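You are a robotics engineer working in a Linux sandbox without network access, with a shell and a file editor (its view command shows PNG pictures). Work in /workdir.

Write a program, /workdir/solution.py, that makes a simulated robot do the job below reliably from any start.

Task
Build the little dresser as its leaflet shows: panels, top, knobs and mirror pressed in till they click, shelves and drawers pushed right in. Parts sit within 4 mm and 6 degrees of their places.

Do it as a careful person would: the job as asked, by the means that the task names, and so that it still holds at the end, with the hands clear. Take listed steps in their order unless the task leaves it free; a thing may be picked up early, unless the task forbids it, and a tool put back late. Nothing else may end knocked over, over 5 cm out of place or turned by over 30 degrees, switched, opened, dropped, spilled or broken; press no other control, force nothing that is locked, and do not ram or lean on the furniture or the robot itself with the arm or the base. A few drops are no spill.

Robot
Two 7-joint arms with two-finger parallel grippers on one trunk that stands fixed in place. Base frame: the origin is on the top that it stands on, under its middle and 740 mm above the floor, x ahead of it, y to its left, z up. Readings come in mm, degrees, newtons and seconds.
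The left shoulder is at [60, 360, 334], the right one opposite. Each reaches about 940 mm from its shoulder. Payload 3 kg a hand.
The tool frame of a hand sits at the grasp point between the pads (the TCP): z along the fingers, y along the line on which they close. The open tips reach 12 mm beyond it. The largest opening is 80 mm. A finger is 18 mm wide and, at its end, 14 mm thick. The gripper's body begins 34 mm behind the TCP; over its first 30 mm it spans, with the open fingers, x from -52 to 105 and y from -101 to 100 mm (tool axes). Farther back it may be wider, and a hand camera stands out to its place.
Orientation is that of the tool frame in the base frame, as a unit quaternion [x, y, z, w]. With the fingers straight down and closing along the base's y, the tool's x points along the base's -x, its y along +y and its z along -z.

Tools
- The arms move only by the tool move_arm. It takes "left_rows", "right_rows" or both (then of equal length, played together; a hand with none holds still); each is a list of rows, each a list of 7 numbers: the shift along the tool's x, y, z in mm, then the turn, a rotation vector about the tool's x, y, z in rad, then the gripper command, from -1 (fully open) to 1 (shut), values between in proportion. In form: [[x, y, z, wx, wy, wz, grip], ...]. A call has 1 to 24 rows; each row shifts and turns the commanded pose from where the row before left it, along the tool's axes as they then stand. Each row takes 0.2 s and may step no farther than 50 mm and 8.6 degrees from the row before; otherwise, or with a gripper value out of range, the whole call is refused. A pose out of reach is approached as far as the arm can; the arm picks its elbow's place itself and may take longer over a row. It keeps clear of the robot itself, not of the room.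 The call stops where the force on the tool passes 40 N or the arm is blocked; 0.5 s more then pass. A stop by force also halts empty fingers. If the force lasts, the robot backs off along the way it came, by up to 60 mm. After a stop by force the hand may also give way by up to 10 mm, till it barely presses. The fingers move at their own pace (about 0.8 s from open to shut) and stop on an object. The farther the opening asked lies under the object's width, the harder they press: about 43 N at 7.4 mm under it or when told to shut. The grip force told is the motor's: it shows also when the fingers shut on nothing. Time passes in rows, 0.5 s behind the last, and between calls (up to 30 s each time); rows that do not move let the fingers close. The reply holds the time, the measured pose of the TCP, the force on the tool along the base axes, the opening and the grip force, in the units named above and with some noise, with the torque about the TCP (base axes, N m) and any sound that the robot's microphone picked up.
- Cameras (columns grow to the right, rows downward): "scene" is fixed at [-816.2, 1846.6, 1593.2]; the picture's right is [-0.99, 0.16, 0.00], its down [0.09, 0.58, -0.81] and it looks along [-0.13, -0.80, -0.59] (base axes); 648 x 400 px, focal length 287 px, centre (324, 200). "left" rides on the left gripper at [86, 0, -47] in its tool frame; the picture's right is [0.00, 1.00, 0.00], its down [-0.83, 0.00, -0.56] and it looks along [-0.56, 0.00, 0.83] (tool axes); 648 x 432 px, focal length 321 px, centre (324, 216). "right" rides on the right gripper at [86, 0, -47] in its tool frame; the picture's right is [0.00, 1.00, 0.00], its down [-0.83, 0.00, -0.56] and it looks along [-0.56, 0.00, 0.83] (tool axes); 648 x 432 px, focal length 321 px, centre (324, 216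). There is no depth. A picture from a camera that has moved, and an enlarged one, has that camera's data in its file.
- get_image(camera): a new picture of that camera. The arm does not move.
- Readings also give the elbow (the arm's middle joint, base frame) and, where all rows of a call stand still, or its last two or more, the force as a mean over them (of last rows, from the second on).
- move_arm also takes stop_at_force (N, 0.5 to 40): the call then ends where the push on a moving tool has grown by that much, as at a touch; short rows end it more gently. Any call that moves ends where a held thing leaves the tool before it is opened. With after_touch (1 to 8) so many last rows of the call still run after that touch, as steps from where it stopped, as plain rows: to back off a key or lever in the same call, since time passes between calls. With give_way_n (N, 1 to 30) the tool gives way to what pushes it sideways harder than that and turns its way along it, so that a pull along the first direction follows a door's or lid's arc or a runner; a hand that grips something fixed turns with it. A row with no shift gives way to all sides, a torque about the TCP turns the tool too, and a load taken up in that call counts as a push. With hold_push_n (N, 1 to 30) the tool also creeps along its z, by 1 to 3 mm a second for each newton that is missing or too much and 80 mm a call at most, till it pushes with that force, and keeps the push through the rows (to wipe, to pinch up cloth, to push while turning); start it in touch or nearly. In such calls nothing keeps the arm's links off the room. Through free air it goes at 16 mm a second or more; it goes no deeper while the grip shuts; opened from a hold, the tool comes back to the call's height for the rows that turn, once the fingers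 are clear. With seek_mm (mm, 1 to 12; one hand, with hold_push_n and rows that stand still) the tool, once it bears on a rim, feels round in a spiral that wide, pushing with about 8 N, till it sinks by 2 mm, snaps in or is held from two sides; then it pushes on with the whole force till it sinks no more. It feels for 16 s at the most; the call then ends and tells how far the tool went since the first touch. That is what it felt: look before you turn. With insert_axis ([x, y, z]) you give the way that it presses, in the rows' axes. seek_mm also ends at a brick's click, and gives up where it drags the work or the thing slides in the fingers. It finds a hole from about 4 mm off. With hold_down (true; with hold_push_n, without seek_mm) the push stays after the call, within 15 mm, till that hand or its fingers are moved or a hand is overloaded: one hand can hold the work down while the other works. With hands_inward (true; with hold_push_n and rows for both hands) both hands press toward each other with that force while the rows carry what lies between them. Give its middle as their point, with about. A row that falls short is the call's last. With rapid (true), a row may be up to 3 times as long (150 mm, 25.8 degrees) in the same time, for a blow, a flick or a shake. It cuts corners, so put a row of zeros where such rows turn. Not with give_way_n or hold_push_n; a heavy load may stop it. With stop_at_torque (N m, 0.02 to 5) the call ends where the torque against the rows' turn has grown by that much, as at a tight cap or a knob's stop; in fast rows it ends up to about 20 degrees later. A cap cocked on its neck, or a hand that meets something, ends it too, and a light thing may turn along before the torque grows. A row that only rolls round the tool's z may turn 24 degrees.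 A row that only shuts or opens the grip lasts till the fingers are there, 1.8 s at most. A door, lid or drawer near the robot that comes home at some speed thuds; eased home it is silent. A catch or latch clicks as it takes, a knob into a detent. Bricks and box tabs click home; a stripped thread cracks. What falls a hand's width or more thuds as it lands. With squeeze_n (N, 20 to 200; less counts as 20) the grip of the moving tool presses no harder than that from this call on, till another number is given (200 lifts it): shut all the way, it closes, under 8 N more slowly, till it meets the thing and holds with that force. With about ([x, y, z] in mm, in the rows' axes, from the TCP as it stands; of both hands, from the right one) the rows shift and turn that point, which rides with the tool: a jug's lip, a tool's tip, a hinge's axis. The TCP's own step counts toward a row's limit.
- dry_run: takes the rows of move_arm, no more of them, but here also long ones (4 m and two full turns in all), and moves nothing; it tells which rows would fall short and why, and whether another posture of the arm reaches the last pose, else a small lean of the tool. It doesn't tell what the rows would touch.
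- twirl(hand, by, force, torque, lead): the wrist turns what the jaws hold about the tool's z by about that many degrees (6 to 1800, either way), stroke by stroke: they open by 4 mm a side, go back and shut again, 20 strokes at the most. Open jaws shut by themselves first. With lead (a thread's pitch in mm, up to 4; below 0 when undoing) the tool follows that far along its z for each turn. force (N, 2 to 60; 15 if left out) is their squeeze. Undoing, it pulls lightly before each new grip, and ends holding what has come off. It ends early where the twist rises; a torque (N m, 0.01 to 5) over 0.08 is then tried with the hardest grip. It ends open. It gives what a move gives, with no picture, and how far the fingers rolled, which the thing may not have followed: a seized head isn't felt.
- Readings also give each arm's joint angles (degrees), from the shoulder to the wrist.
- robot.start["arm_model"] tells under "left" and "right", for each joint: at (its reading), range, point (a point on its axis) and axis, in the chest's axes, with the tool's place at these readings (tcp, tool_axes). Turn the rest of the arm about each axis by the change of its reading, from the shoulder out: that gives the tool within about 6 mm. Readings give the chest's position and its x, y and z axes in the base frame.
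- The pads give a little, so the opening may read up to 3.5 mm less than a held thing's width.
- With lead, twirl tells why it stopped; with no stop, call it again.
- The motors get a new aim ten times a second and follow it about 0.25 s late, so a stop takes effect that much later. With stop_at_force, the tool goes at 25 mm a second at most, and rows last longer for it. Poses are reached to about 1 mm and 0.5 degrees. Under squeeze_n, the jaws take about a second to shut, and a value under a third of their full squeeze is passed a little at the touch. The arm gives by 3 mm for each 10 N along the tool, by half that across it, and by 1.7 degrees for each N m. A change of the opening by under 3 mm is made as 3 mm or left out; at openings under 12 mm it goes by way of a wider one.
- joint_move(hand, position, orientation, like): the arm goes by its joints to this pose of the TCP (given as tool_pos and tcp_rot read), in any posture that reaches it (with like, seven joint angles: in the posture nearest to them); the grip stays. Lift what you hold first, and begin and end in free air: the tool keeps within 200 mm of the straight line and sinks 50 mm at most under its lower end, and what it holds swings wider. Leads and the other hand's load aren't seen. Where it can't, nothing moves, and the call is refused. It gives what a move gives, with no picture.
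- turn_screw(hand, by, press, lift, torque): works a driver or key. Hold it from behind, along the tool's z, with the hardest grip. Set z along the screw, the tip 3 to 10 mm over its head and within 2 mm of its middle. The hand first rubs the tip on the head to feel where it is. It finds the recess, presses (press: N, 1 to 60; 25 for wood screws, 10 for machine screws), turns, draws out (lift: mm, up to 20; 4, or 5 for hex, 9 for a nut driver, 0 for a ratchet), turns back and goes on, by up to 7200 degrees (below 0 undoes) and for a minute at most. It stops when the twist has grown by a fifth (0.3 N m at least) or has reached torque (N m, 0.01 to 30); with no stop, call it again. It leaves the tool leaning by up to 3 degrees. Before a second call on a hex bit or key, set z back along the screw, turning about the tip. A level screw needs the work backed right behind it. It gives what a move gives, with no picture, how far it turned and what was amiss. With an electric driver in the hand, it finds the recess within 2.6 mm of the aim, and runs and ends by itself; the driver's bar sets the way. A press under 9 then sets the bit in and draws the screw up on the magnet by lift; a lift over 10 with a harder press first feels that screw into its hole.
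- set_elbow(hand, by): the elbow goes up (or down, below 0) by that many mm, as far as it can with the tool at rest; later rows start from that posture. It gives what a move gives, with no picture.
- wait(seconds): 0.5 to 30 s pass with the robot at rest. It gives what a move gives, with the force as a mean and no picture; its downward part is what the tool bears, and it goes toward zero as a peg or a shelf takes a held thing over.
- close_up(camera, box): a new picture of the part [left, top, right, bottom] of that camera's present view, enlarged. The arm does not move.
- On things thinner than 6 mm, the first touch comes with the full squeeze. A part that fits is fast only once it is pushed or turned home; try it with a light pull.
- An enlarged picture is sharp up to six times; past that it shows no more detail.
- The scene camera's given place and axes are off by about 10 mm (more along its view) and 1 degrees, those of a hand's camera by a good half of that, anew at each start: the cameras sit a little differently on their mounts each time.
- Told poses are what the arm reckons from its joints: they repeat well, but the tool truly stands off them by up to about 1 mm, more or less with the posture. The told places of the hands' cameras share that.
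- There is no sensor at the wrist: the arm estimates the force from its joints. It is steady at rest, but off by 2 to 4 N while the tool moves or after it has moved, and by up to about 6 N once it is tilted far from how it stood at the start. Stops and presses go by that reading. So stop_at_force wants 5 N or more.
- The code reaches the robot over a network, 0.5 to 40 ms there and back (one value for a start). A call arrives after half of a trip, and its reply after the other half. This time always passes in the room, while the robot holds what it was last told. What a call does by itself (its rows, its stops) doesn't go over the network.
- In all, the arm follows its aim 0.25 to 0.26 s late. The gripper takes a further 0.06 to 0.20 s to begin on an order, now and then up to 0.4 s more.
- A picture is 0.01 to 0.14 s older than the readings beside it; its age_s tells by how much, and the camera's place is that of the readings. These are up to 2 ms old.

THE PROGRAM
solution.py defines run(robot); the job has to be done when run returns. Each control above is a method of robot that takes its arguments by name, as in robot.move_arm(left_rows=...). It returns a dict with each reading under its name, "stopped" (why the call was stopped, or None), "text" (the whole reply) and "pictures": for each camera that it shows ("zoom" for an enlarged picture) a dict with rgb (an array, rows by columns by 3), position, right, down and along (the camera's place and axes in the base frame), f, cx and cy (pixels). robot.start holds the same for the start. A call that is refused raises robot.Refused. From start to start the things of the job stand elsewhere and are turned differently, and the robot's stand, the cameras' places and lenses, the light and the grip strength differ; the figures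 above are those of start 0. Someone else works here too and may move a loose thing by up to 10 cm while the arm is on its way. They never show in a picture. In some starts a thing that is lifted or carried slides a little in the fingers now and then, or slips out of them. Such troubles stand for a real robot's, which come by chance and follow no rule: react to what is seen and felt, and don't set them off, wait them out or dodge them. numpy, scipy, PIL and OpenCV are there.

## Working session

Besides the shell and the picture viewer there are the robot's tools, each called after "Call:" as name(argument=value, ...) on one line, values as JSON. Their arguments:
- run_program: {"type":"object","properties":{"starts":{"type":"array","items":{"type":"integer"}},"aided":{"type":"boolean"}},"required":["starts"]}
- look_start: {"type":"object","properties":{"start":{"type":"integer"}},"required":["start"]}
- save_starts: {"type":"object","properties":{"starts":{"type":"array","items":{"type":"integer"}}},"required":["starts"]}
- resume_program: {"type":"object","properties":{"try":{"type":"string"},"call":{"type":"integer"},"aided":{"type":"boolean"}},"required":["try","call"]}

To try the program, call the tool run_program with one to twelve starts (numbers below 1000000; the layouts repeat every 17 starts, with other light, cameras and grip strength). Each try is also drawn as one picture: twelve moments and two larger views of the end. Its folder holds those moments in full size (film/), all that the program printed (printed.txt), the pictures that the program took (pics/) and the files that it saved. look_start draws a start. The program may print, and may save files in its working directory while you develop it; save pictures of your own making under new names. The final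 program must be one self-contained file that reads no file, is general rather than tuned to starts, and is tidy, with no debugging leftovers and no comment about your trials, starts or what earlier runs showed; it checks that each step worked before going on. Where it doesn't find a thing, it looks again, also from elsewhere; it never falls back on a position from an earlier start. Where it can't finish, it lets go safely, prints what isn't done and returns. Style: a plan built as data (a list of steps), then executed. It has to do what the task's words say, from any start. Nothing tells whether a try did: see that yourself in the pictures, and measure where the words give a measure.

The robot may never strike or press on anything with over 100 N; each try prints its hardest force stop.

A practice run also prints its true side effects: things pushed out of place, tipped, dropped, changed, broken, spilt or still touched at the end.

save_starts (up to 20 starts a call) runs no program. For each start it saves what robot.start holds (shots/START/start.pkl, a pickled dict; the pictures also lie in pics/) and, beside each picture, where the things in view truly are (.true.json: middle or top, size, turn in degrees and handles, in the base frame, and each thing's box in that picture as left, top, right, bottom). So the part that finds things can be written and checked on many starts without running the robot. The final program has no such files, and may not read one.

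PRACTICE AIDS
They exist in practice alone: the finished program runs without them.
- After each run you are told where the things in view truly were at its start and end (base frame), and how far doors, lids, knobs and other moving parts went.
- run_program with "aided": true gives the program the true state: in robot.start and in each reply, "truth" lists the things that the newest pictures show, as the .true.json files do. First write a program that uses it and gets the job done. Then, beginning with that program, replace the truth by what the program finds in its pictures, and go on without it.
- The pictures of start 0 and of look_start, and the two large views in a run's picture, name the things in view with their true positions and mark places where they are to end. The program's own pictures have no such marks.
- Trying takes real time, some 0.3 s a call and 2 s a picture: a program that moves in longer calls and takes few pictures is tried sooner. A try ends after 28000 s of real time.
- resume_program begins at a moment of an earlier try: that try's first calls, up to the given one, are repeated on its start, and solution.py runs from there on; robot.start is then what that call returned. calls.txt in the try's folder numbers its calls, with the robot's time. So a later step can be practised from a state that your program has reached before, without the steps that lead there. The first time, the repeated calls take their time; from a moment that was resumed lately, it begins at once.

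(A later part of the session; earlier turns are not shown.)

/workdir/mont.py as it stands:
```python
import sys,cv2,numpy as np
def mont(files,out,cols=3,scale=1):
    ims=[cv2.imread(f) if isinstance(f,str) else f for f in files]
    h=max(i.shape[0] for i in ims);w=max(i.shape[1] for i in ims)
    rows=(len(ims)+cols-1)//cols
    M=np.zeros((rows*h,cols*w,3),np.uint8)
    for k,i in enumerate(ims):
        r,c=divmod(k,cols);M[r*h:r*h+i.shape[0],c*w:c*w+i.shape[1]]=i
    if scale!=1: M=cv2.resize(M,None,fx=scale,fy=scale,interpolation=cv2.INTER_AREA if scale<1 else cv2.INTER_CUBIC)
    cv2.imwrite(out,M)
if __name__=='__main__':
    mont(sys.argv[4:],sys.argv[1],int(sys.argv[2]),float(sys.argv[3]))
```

View /workdir/pics/m1.png

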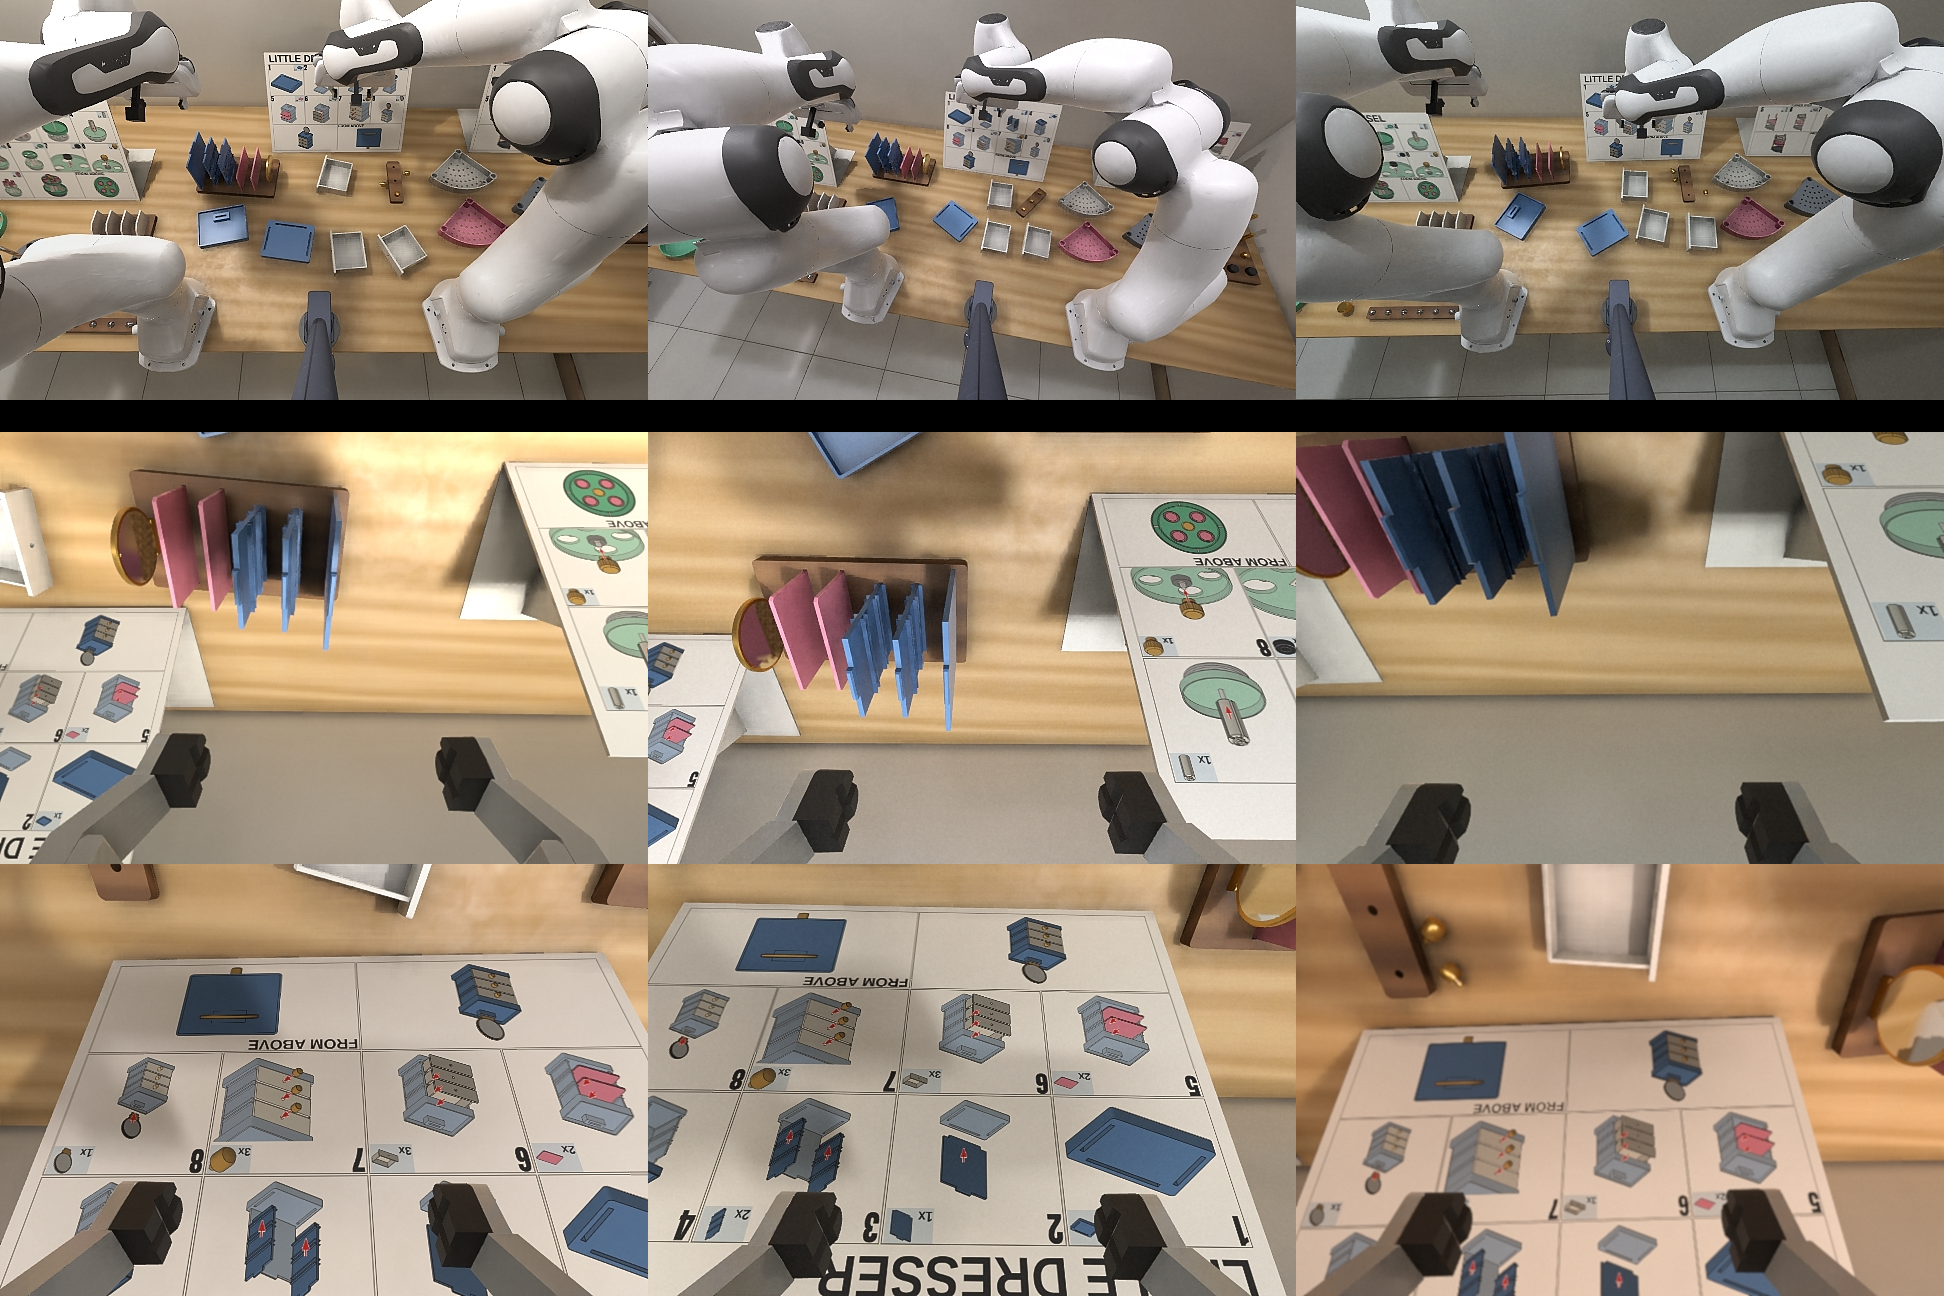

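```bash
cd /workdir; cat > lib0.py <<'E'
import numpy as np, cv2, json
from scipy.spatial.transform import Rotation as Rot
CAM_P=np.array([86.,0,-47]); 
CAM_R=np.array([[0,1,0],[-0.8265,0,-0.563],[-0.563,0,0.8265]]).T  # columns right, down, along in tool
class R:
    def __init__(s,robot):
        s.r=robot; s.last=robot.start; s.grip={'left':-1,'right':-1}; s.truth={}
        s.upd(robot.start)
    def upd(s,rep):
        s.last=rep
        return rep
    def pose(s,h):
        return np.array(s.last[h+'_tool_pos'],float),Rot.from_quat(s.last[h+'_tcp_rot']).as_matrix()
    def rows(s,h,p,Rm,step=45,astep=8,p0=None,R0=None):
        if p0 is None: p0,R0=s.pose(h)
        rv=Rot.from_matrix(R0.T@Rm).as_rotvec()
        n=int(max(1,np.ceil(np.linalg.norm(p-p0)/step),np.ceil(np.degrees(np.linalg.norm(rv))/astep)))
        out=[];Rc=R0
        for i in range(n):
            out.append([*(Rc.T@((p-p0)/n)),*(rv/n),s.grip[h]]); Rc=Rc@Rot.from_rotvec(rv/n).as_matrix()
        return [[float(x) for x in r] for r in out]
    def go(s,h,p,Rm,step=45,**kw):
        p=np.array(p,float)
        rows=s.rows(h,p,Rm,step)
        while rows:
            rep=s.upd(s.r.move_arm(**{h+'_rows':rows[:24]},**kw)); rows=rows[24:]
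            if rep['stopped']: print('stopped',rep['stopped']); break
        q,Q=s.pose(h)
        print(h,'to',np.round(p),'err',np.round(q-p,1),round(np.degrees(Rot.from_matrix(Q.T@Rm).magnitude()),2),s.last[h+'_joint angles'])
        return rep
    def look(s,h,target,dist,az,el,roll=0):
        # camera looks at target from dist; az = heading of view, el = depression
        a,e=np.radians([az,el])
        al=np.array([np.cos(a)*np.cos(e),np.sin(a)*np.cos(e),-np.sin(e)])
        rt=np.array([-np.sin(a),np.cos(a),0]); dn=np.cross(al,rt)
        C=np.array([rt,dn,al]).T@Rot.from_euler('z',roll,degrees=True).as_matrix()
        Rm=Rot.from_matrix(C@CAM_R.T).as_matrix()
        p=np.array(target)-dist*al-Rm@CAM_P
        return s.go(h,p,Rm)
    def pic(s,h):
        return s.upd(s.r.get_image(camera=h))
def down(yaw=0):
    return Rot.from_euler('z',yaw,degrees=True).as_matrix()@np.diag([-1.,1,-1])
E
cat > e1.py <<'E'
def run(robot):
    r=R(robot)
    print(robot.start['truth'] if 'truth' in robot.start else None)
    r.go('right',[480,31,330],down())
    rep=r.look('right',[600,31,135],330,0,35)
    print(rep['text']); print(rep.keys(), rep['pictures'].keys())
    rep=r.pic('right'); print(rep['text']); print(rep.keys())
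    for x0 in (100,250,400):
        for y0 in (40,140,240):
            robot.close_up(camera='right',box=[x0,y0,x0+165,y0+110])
    r.look('right',[330,-60,0],330,0,80); r.pic('right')
    r.look('right',[430,-130,0],220,0,70); r.pic('right')
    r.look('right',[250,-19,0],220,0,70); r.pic('right')
    r.go('right',[400,-200,330],down())
    r.look('left',[295,139,0],220,0,80); r.pic('left')
    r.look('left',[265,412,0],220,0,80); r.pic('left')
E
cat lib0.py e1.py > solution.py
```

```text
(no output)
```

Call:
run_program(starts=[6], aided=true)

```text
start 6: the program crashed; ended at 2 s after 12 calls; force stops 0; side effects: none; picture: runs/003_start6/film.png
truly, at the start (base frame, mm): dresser plinth middle [295.0, 139.0, 9.0], turned -120.0 degrees; slide-in shelf middle [495.0, 375.0, 49.0], turned -1.0 degrees; slide-in shelf middle [494.0, 334.0, 49.0], turned -1.0 degrees; little drawer middle [250.0, -19.0, 19.0], turned 177.0 degrees; little drawer middle [425.0, -14.0, 19.0], turned -180.0 degrees; little drawer middle [256.0, -163.0, 19.0], turned 174.0 degrees; back panel middle [497.0, 498.0, 80.0], turned -1.0 degrees; side panel middle [497.0, 457.0, 80.0], turned -91.0 degrees; side panel middle [496.0, 416.0, 80.0], turned -91.0 degrees; dresser top middle [265.0, 412.0, 14.0], turned 26.0 degrees; round mirror middle [494.0, 293.0, 57.0], turned -1.0 degrees; dresser leaflet middle [626.0, 31.0, 133.0], turned -90.0 degrees; dish divider middle [265.0, 595.0, 35.0], turned -180.0 degrees; dish divider middle [265.0, 635.0, 35.0], turned -180.0 degrees; panel block middle [495.0, 396.0, 10.0], turned -91.0 degrees; dish divider middle [265.0, 675.0, 35.0], turned -180.0 degrees
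truly, at the end (base frame, mm): dresser plinth middle [295.0, 139.0, 9.0], turned -120.0 degrees; slide-in shelf middle [495.0, 375.0, 49.0], turned -1.0 degrees; slide-in shelf middle [494.0, 334.0, 49.0], turned -1.0 degrees; little drawer middle [250.0, -19.0, 19.0], turned 177.0 degrees; little drawer middle [425.0, -14.0, 19.0], turned -180.0 degrees; little drawer middle [256.0, -163.0, 19.0], turned 174.0 degrees; back panel middle [497.0, 498.0, 80.0], turned -1.0 degrees; side panel middle [497.0, 457.0, 80.0], turned -91.0 degrees; side panel middle [496.0, 416.0, 80.0], turned -91.0 degrees; dresser top middle [265.0, 412.0, 14.0], turned 26.0 degrees; drawer knob middle [462.0, -166.0, 20.0], turned -126.0 degrees; round mirror middle [494.0, 293.0, 57.0], turned -1.0 degrees; dresser leaflet middle [626.0, 31.0, 133.0], turned -90.0 degrees; dish divider middle [265.0, 595.0, 35.0], turned -180.0 degrees; dish divider middle [265.0, 635.0, 35.0], turned -180.0 degrees; panel block middle [495.0, 396.0, 10.0], turned -91.0 degrees
0, 19.0]}, {'name': 'dish divider', 'centre': [265.0, 675.0, 35.0], 'size': [72.0, 4.0, 60.0], 'yaw': -180.0, 'tilt': 0, 'foot_top_z': [5.0, 65.0]}]
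right to [480.  31. 330.] err [ 0.2 -0.4 -0.1] 0.26 [36.8, 4.5, 6.2, 113.3, -0.6, 62.0, 43.3]
right to [427.  31. 311.] err [-0.7  0.7  0.8] 0.26 [39.6, -6.1, 10.3, 132.9, -22.0, 41.8, 65.1]
clock: 2.3
left_tool_pos: [408.3, 522.1, 310.5]
left_tcp_rot: [0.0, 1.0, 0.0, -0.001]
left_ft_force: [-0.7, 0.4, 0.7]
left_moment: [0.02, -0.09, 0.06]
left_grip_width: 80.1
left_grip_force: 0.0
left_joint angles: [-26.9, -27.4, 1.8, 149.6, 1.0, 57.9, -25.8]
left_elbow: [-3.1, 324.9, 652.1]
right_tool_pos: [426.1, 31.7, 311.6]
right_tcp_rot: [0.001, 0.984, 0.0, 0.178]
right_ft_force: [-0.1, 2.3, -1.2]
right_moment: [-0.06, -0.02, -0.04]
right_grip_width: 80.1
right_grip_force: 0.0
right_joint angles: [39.6, -6.1, 10.3, 132.9, -22.0, 41.8, 65.1]
right_elbow: [87.1, -318.9, 657.1]
right joints allow a turn about the tool's z of: [50.0, -270.0]
chest position: [-0.0, -0.2, 334.0]
chest axes: [[1.0, 0.0, 0.0], [0.0, 1.0, 0.0], [0.0, 0.0, 1.0]]
head pan, tilt: [10.4, 60.8]
dict_keys(['stopped', 'text', 'clock', 'left_tool_pos', 'left_tcp_rot', 'left_ft_force', 'left_moment', 'left_grip_width', 'left_grip_force', 'left_joint angles', 'left_elbow', 'right_tool_pos', 'right_tcp_rot', 'right_ft_force', 'right_moment', 'right_grip_width', 'right_grip_force', 'right_joint angles', 'right_elbow', "right joints allow a turn about the tool's z of", 'chest position', 'chest axes', 'head pan, tilt', 'truth', 'pictures']) dict_keys([])
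taken
dict_keys(['stopped', 'text', 'taken', 'truth', 'pictures'])
Traceback (most recent call last):
  File "solution.py", line 54, in run
    r.look('right',[330,-60,0],330,0,80); r.pic('right')
    ~~~~~~^^^^^^^^^^^^^^^^^^^^^^^^^^^^^^
  File "solution.py", line 39, in look
    return s.go(h,p,Rm)
           ~~~~^^^^^^^^
  File "solution.py", line 24, in go
    rows=s.rows(h,p,Rm,step)
  File "solution.py", line 15, in rows
    if p0 is None: p0,R0=s.pose(h)
                         ~~~~~~^^^
  File "solution.py", line 13, in pose
    return np.array(s.last[h+'_tool_pos'],float),Rot.from_quat(s.last[h+'_tcp_rot']).as_matrix()
                    ~~~~~~^^^^^^^^^^^^^^^
KeyError: 'right_tool_pos'
```

```bash
cd /workdir; ls runs/003_start6 runs/003_start6/*/; cat runs/003_start6/calls.txt; cat runs/003_start6/pics/*_zoom.json | head -c 600
```

```text
runs/003_start6:
calls.txt
film
film.png
pics
printed.txt
solution.py

runs/003_start6/film/:
00_0s.png
01_0s.png
02_0s.png
03_0s.png
04_0s.png
05_0s.png
06_2s.png
07_2s.png
08_2s.png
09_2s.png
10_2s.png
11_2s.png

runs/003_start6/pics/:
000_left.json
000_left.png
000_right.json
000_right.png
000_scene.json
000_scene.png
003_right.json
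003_right.png
004_zoom.json
004_zoom.png
005_zoom.json
005_zoom.png
006_zoom.json
006_zoom.png
007_zoom.json
007_zoom.png
008_zoom.json
008_zoom.png
009_zoom.json
009_zoom.png
010_zoom.json
010_zoom.png
011_zoom.json
011_zoom.png
012_zoom.json
012_zoom.png
1 1.1 s move_arm
2 2.3 s move_arm
3 2.3 s get_image
4 2.3 s close_up
5 2.4 s close_up
6 2.4 s close_up
7 2.4 s close_up
8 2.4 s close_up
9 2.4 s close_up
10 2.4 s close_up
11 2.4 s close_up
12 2.4 s close_up
{"position": [331.0, 32.0, 326.5], "right": [0.0025, 1.0, 0.0014], "down": [0.5779, -0.0026, 0.8161], "along": [0.8161, -0.0013, -0.5779], "f": 1260.3, "cx": 879.7, "cy": 691.2, "age_s": 0.038}{"position": [331.0, 32.1, 326.6], "right": [0.0025, 1.0, 0.0014], "down": [0.5779, -0.0027, 0.8161], "along": [0.8161, -0.0013, -0.5779], "f": 1260.3, "cx": 879.7, "cy": 298.5, "age_s": 0.048}{"position": [331.0, 32.1, 326.6], "right": [0.0025, 1.0, 0.0013], "down": [0.5779, -0.0026, 0.8161], "along": [0.8161, -0.0014, -0.5779], "f": 1260.3, "cx": 879.7, "cy": -94.3, "age_s": 0.035}{"position": [331.0, 
```

```bash
cd /workdir; p=runs/003_start6/pics; python3 -c "
import cv2,numpy as np
ims=[cv2.rotate(cv2.imread('$p/%03d_zoom.png'%i),cv2.ROTATE_180) for i in (12,9,6,11,8,5,10,7,4)]
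from mont import mont
mont(ims,'pics/m1.png',3,1)"
```

```text
(no output)
```

View /workdir/pics/m1.png

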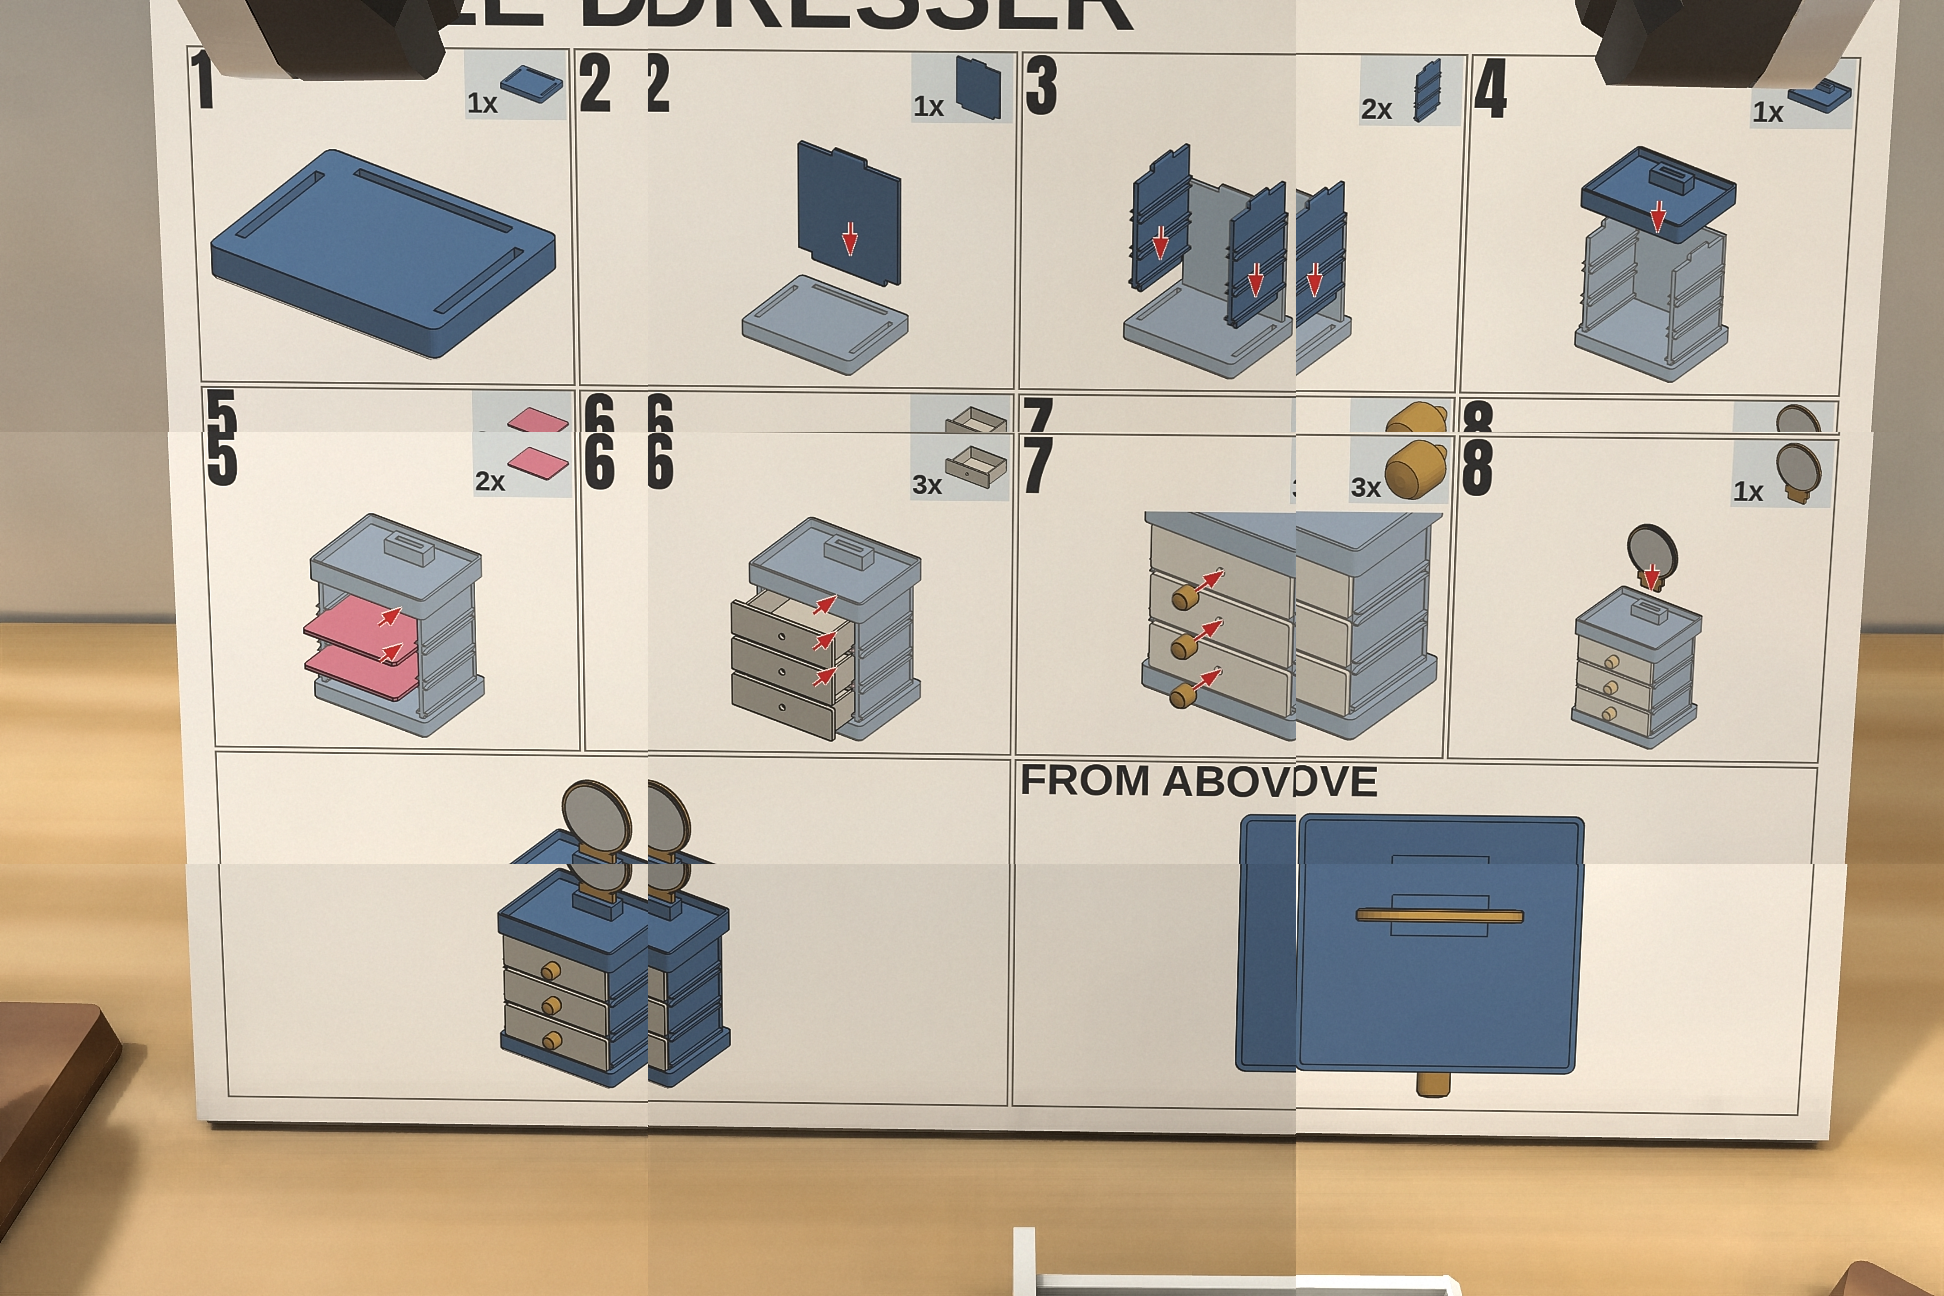

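```bash
cd /workdir; sed -i 's/return s.upd(s.r.get_image(camera=h))/return s.r.get_image(camera=h)/' lib0.py
cat >> lib0.py <<'E'
def proj(pic,P):
    d=np.array(P,float)-pic['position']
    return np.stack([pic['cx']+pic['f']*(d@pic['right'])/(d@pic['along']),pic['cy']+pic['f']*(d@pic['down'])/(d@pic['along'])],-1)
def zoom(robot,h,k,c=(324,216)):
    w,hh=324/k,216/k
    return robot.close_up(camera=h,box=[int(c[0]-w),int(c[1]-hh),int(c[0]+w),int(c[1]+hh)])
E
cat > e1.py <<'E'
def run(robot):
    r=R(robot)
    r.go('right',[480,31,330],down())
    r.look('right',[330,-60,0],380,0,75); rep=r.pic('right'); print(json.dumps(rep['truth']))
    r.look('right',[440,-150,10],250,0,60); zoom(robot,'right',2)
    r.look('right',[425,-14,19],230,0,80); zoom(robot,'right',1.8)
    r.look('right',[425,-14,19],230,-60,45); zoom(robot,'right',1.8)
    r.look('right',[295,139,18],260,30,75); zoom(robot,'right',1.8)
    r.go('right',[400,-200,330],down())
    r.look('left',[265,412,18],260,0,80); zoom(robot,'left',1.8)
    r.look('left',[495,396,80],300,0,40); zoom(robot,'left',1.5)
    r.look('left',[495,440,80],280,-60,40); zoom(robot,'left',2)
    r.look('left',[495,340,80],280,60,35); zoom(robot,'left',2)
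    r.look('left',[495,396,80],330,0,80); zoom(robot,'left',1.8)
E
cat lib0.py e1.py > solution.py
```

```text
(no output)
```

Call:
run_program(starts=[6], aided=true)

```text
start 6: the program ran to its end; ended at 25 s after 22 calls; force stops 0; side effects: none; picture: runs/004_start6/film.png
truly, at the start (base frame, mm): dresser plinth middle [295.0, 139.0, 9.0], turned -120.0 degrees; slide-in shelf middle [495.0, 375.0, 49.0], turned -1.0 degrees; slide-in shelf middle [494.0, 334.0, 49.0], turned -1.0 degrees; little drawer middle [250.0, -19.0, 19.0], turned 177.0 degrees; little drawer middle [425.0, -14.0, 19.0], turned -180.0 degrees; little drawer middle [256.0, -163.0, 19.0], turned 174.0 degrees; back panel middle [497.0, 498.0, 80.0], turned -1.0 degrees; side panel middle [497.0, 457.0, 80.0], turned -91.0 degrees; side panel middle [496.0, 416.0, 80.0], turned -91.0 degrees; dresser top middle [265.0, 412.0, 14.0], turned 26.0 degrees; round mirror middle [494.0, 293.0, 57.0], turned -1.0 degrees; dresser leaflet middle [626.0, 31.0, 133.0], turned -90.0 degrees; dish divider middle [265.0, 595.0, 35.0], turned -180.0 degrees; dish divider middle [265.0, 635.0, 35.0], turned -180.0 degrees; panel block middle [495.0, 396.0, 10.0], turned -91.0 degrees; dish divider middle [265.0, 675.0, 35.0], turned -180.0 degrees
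truly, at the end (base frame, mm): dresser plinth middle [295.0, 139.0, 9.0], turned -120.0 degrees; slide-in shelf middle [495.0, 375.0, 49.0], turned -1.0 degrees; slide-in shelf middle [494.0, 334.0, 49.0], turned -1.0 degrees; little drawer middle [250.0, -19.0, 19.0], turned 177.0 degrees; little drawer middle [425.0, -14.0, 19.0], turned -180.0 degrees; little drawer middle [256.0, -163.0, 19.0], turned 174.0 degrees; back panel middle [497.0, 498.0, 80.0], turned -1.0 degrees; side panel middle [497.0, 457.0, 80.0], turned -91.0 degrees; side panel middle [496.0, 416.0, 80.0], turned -91.0 degrees; dresser top middle [265.0, 412.0, 14.0], turned 26.0 degrees; drawer knob middle [380.0, -108.0, 20.0], turned -126.0 degrees; drawer knob middle [421.0, -137.0, 20.0], turned -126.0 degrees; drawer knob middle [462.0, -166.0, 20.0], turned -126.0 degrees; round mirror middle [494.0, 293.0, 57.0], turned -1.0 degrees; panel block middle [495.0, 396.0, 10.0], turned -91.0 degrees; knob block middle [421.0, -137.0, 9.0], turned -126.0 degrees
, 37.0]}, {"name": "little drawer", "centre": [256.0, -163.0, 19.0], "size": [122.0, 37.0, 89.0], "yaw": 174.0, "tilt": 90, "foot_top_z": [0.0, 37.0]}, {"name": "back panel", "centre": [497.0, 498.0, 80.0], "size": [123.0, 5.0, 139.0], "yaw": -1.0, "tilt": 0, "foot_top_z": [10.0, 149.0]}, {"name": "side panel", "centre": [497.0, 457.0, 80.0], "size": [13.0, 88.0, 139.0], "yaw": -91.0, "tilt": 0, "foot_top_z": [10.0, 149.0]}, {"name": "side panel", "centre": [496.0, 416.0, 80.0], "size": [13.0, 88.0, 139.0], "yaw": -91.0, "tilt": 0, "foot_top_z": [10.0, 149.0]}, {"name": "dresser top", "centre": [265.0, 412.0, 14.0], "size": [136.0, 108.0, 28.0], "yaw": 26.0, "tilt": 0, "foot_top_z": [0.0, 28.0]}, {"name": "drawer knob", "centre": [380.0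, -108.0, 20.0], "size": [16.0, 16.0, 22.0], "yaw": -126.0, "tilt": 0, "foot_top_z": [9.0, 32.0]}, {"name": "drawer knob", "centre": [421.0, -137.0, 20.0], "size": [16.0, 16.0, 22.0], "yaw": -126.0, "tilt": 0, "foot_top_z": [9.0, 32.0]}, {"name": "drawer knob", "centre": [462.0, -166.0, 20.0], "size": [16.0, 16.0, 22.0], "yaw": -126.0, "tilt": 0, "foot_top_z": [9.0, 32.0]}, {"name": "round mirror", "centre": [494.0, 293.0, 57.0], "size": [80.0, 6.0, 99.0], "yaw": -1.0, "tilt": 0, "foot_top_z": [7.0, 106.0]}, {"name": "dish divider", "centre": [265.0, 595.0, 35.0], "size": [72.0, 4.0, 60.0], "yaw": -180.0, "tilt": 0, "foot_top_z": [5.0, 65.0]}, {"name": "knob block", "centre": [421.0, -137.0, 9.0], "size": [40.0, 144.0, 17.0], "yaw": -126.0, "tilt": 0, "foot_top_z": [0.0, 17.0]}]
right to [ 397. -150.  173.] err [-1.2 -1.  -0.2] 0.82 [29.1, -7.5, 2.3, 153.5, 4.3, 38.5, 27.9]
right to [444. -14. 167.] err [0.4 0.5 0.2] 0.38 [31.6, 18.1, 6.2, 118.3, 13.9, 63.6, 29.4]
right to [390.  46. 151.] err [ 0.2 -0.4  0.7] 0.2 [75.9, 14.8, -22.9, 129.6, -6.1, 41.2, 118.4]
right to [294. 138. 196.] err [-0.1  0.3  0.2] 0.25 [63.2, 18.6, -1.4, 112.2, 11.5, 65.9, 25.6]
right to [ 400. -200.  330.] err [0.6 0.4 0.7] 0.11 [44.5, -31.8, -17.9, 148.6, -10.6, 62.4, 34.2]
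left to [279. 412. 196.] err [-0.1  0.  -0.1] 0.29 [-20.6, -31.9, 11.8, 168.7, 1.4, 66.3, -12.6]
left to [361. 396. 251.] err [0.4 0.4 0.7] 0.43 [-46.2, -64.7, 47.9, 173.7, 58.3, 57.9, -47.1]
left to [436. 543. 238.] err [-1.1  1.3 -1.1] 0.3 [-65.7, -16.5, 34.9, 148.6, 33.3, 50.7, -114.4]
left to [429. 225. 227.] err [-0.3 -0.9  0.7] 0.42 [-45.6, -61.8, 77.7, 152.8, 49.3, 56.2, 50.7]
left to [497. 396. 327.] err [ 2.  -0.1  0.1] 0.51 [-75.6, -8.6, 69.2, 120.1, 4.5, 87.4, -10.0]
```

```bash
cd /workdir; p=runs/004_start6/pics; ls $p/*.png; python3 mont.py pics/m1.png 3 1 $(ls $p/*.png | grep -v 000_ | head -6);  python3 mont.py pics/m2.png 2 1.4 $(ls $p/*.png | grep -v 000_ | tail -4)
```

```text
runs/004_start6/pics/000_left.png
runs/004_start6/pics/000_right.png
runs/004_start6/pics/000_scene.png
runs/004_start6/pics/003_right.png
runs/004_start6/pics/005_zoom.png
runs/004_start6/pics/008_zoom.png
runs/004_start6/pics/010_zoom.png
runs/004_start6/pics/013_zoom.png
runs/004_start6/pics/016_zoom.png
runs/004_start6/pics/019_zoom.png
runs/004_start6/pics/021_zoom.png
runs/004_start6/pics/024_zoom.png
runs/004_start6/pics/026_zoom.png
```

View /workdir/pics/m1.png

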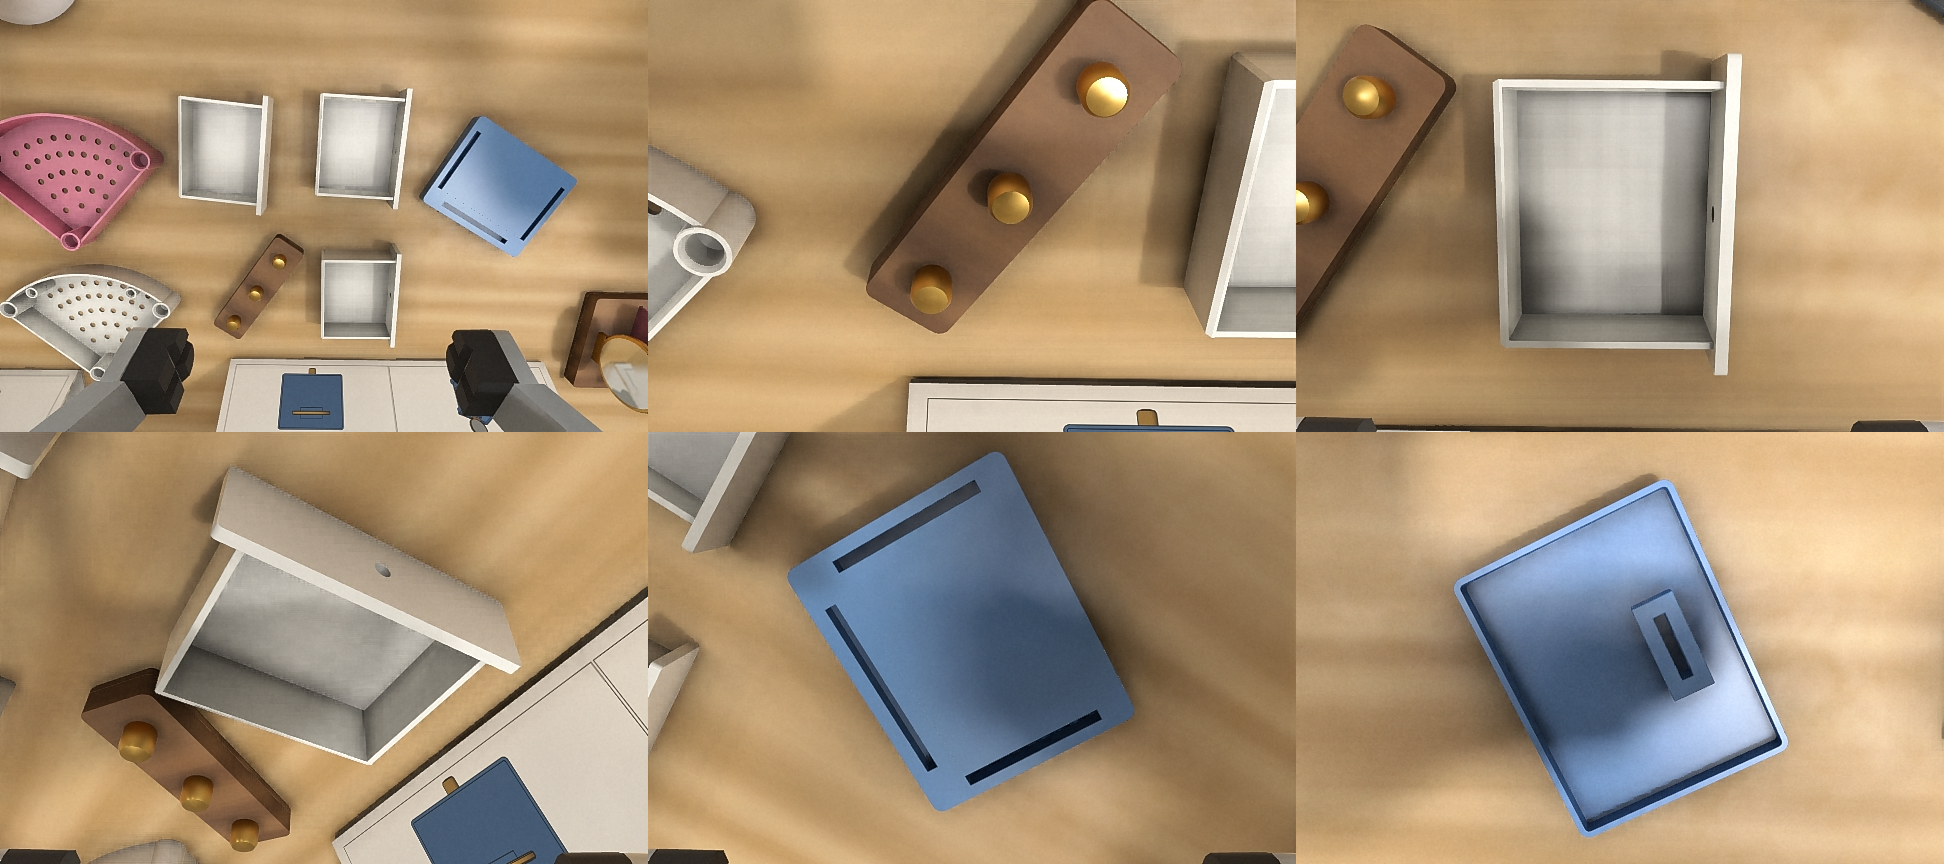

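View /workdir/pics/m2.png

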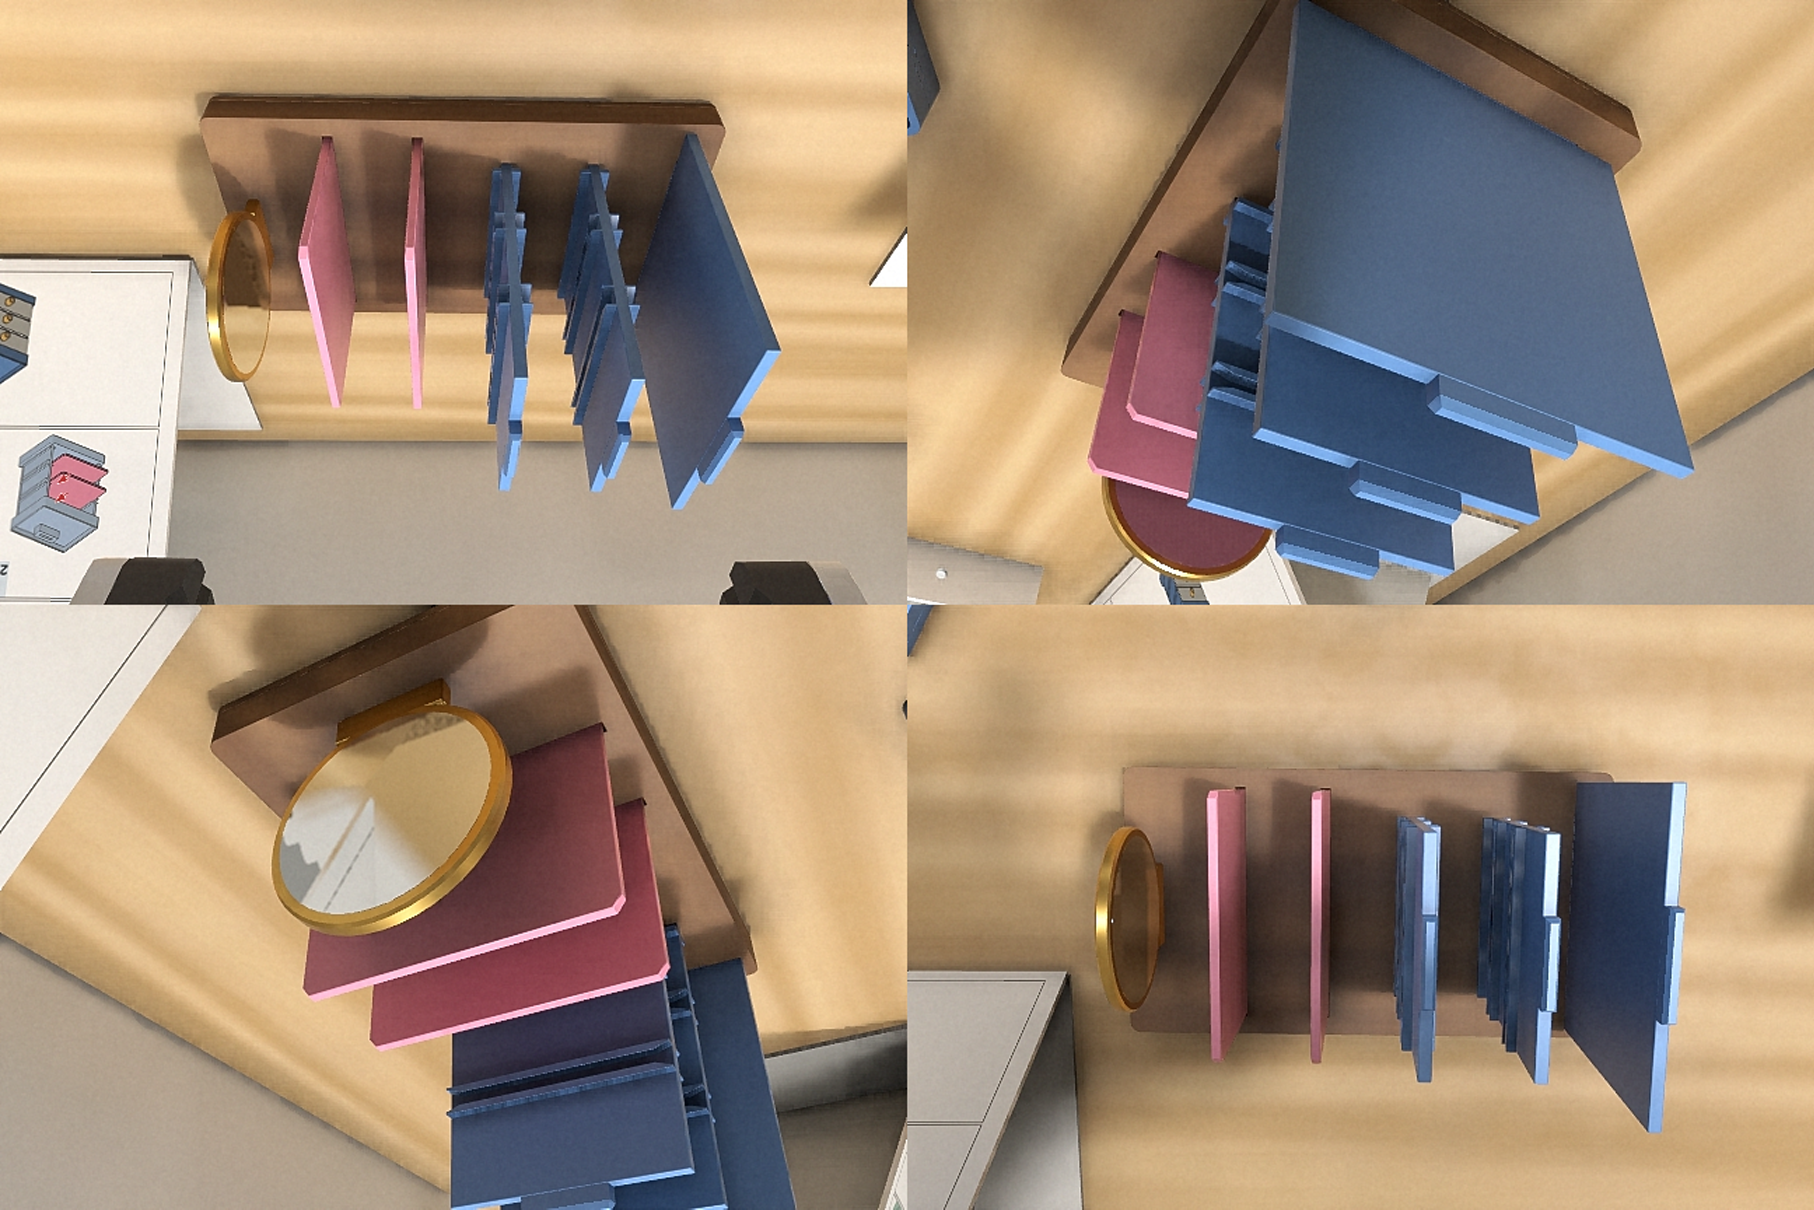

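```bash
cd /workdir; python3 mont.py pics/m1.png 5 0.6 shots/{0,1,2,4,5,7,8,10,11,12,13,14,15,16}/pics/000_left.png shots/{11,12,15}/pics/000_scene.png shots/{4,16,7}/pics/000_right.png
```

```text
(no output)
```

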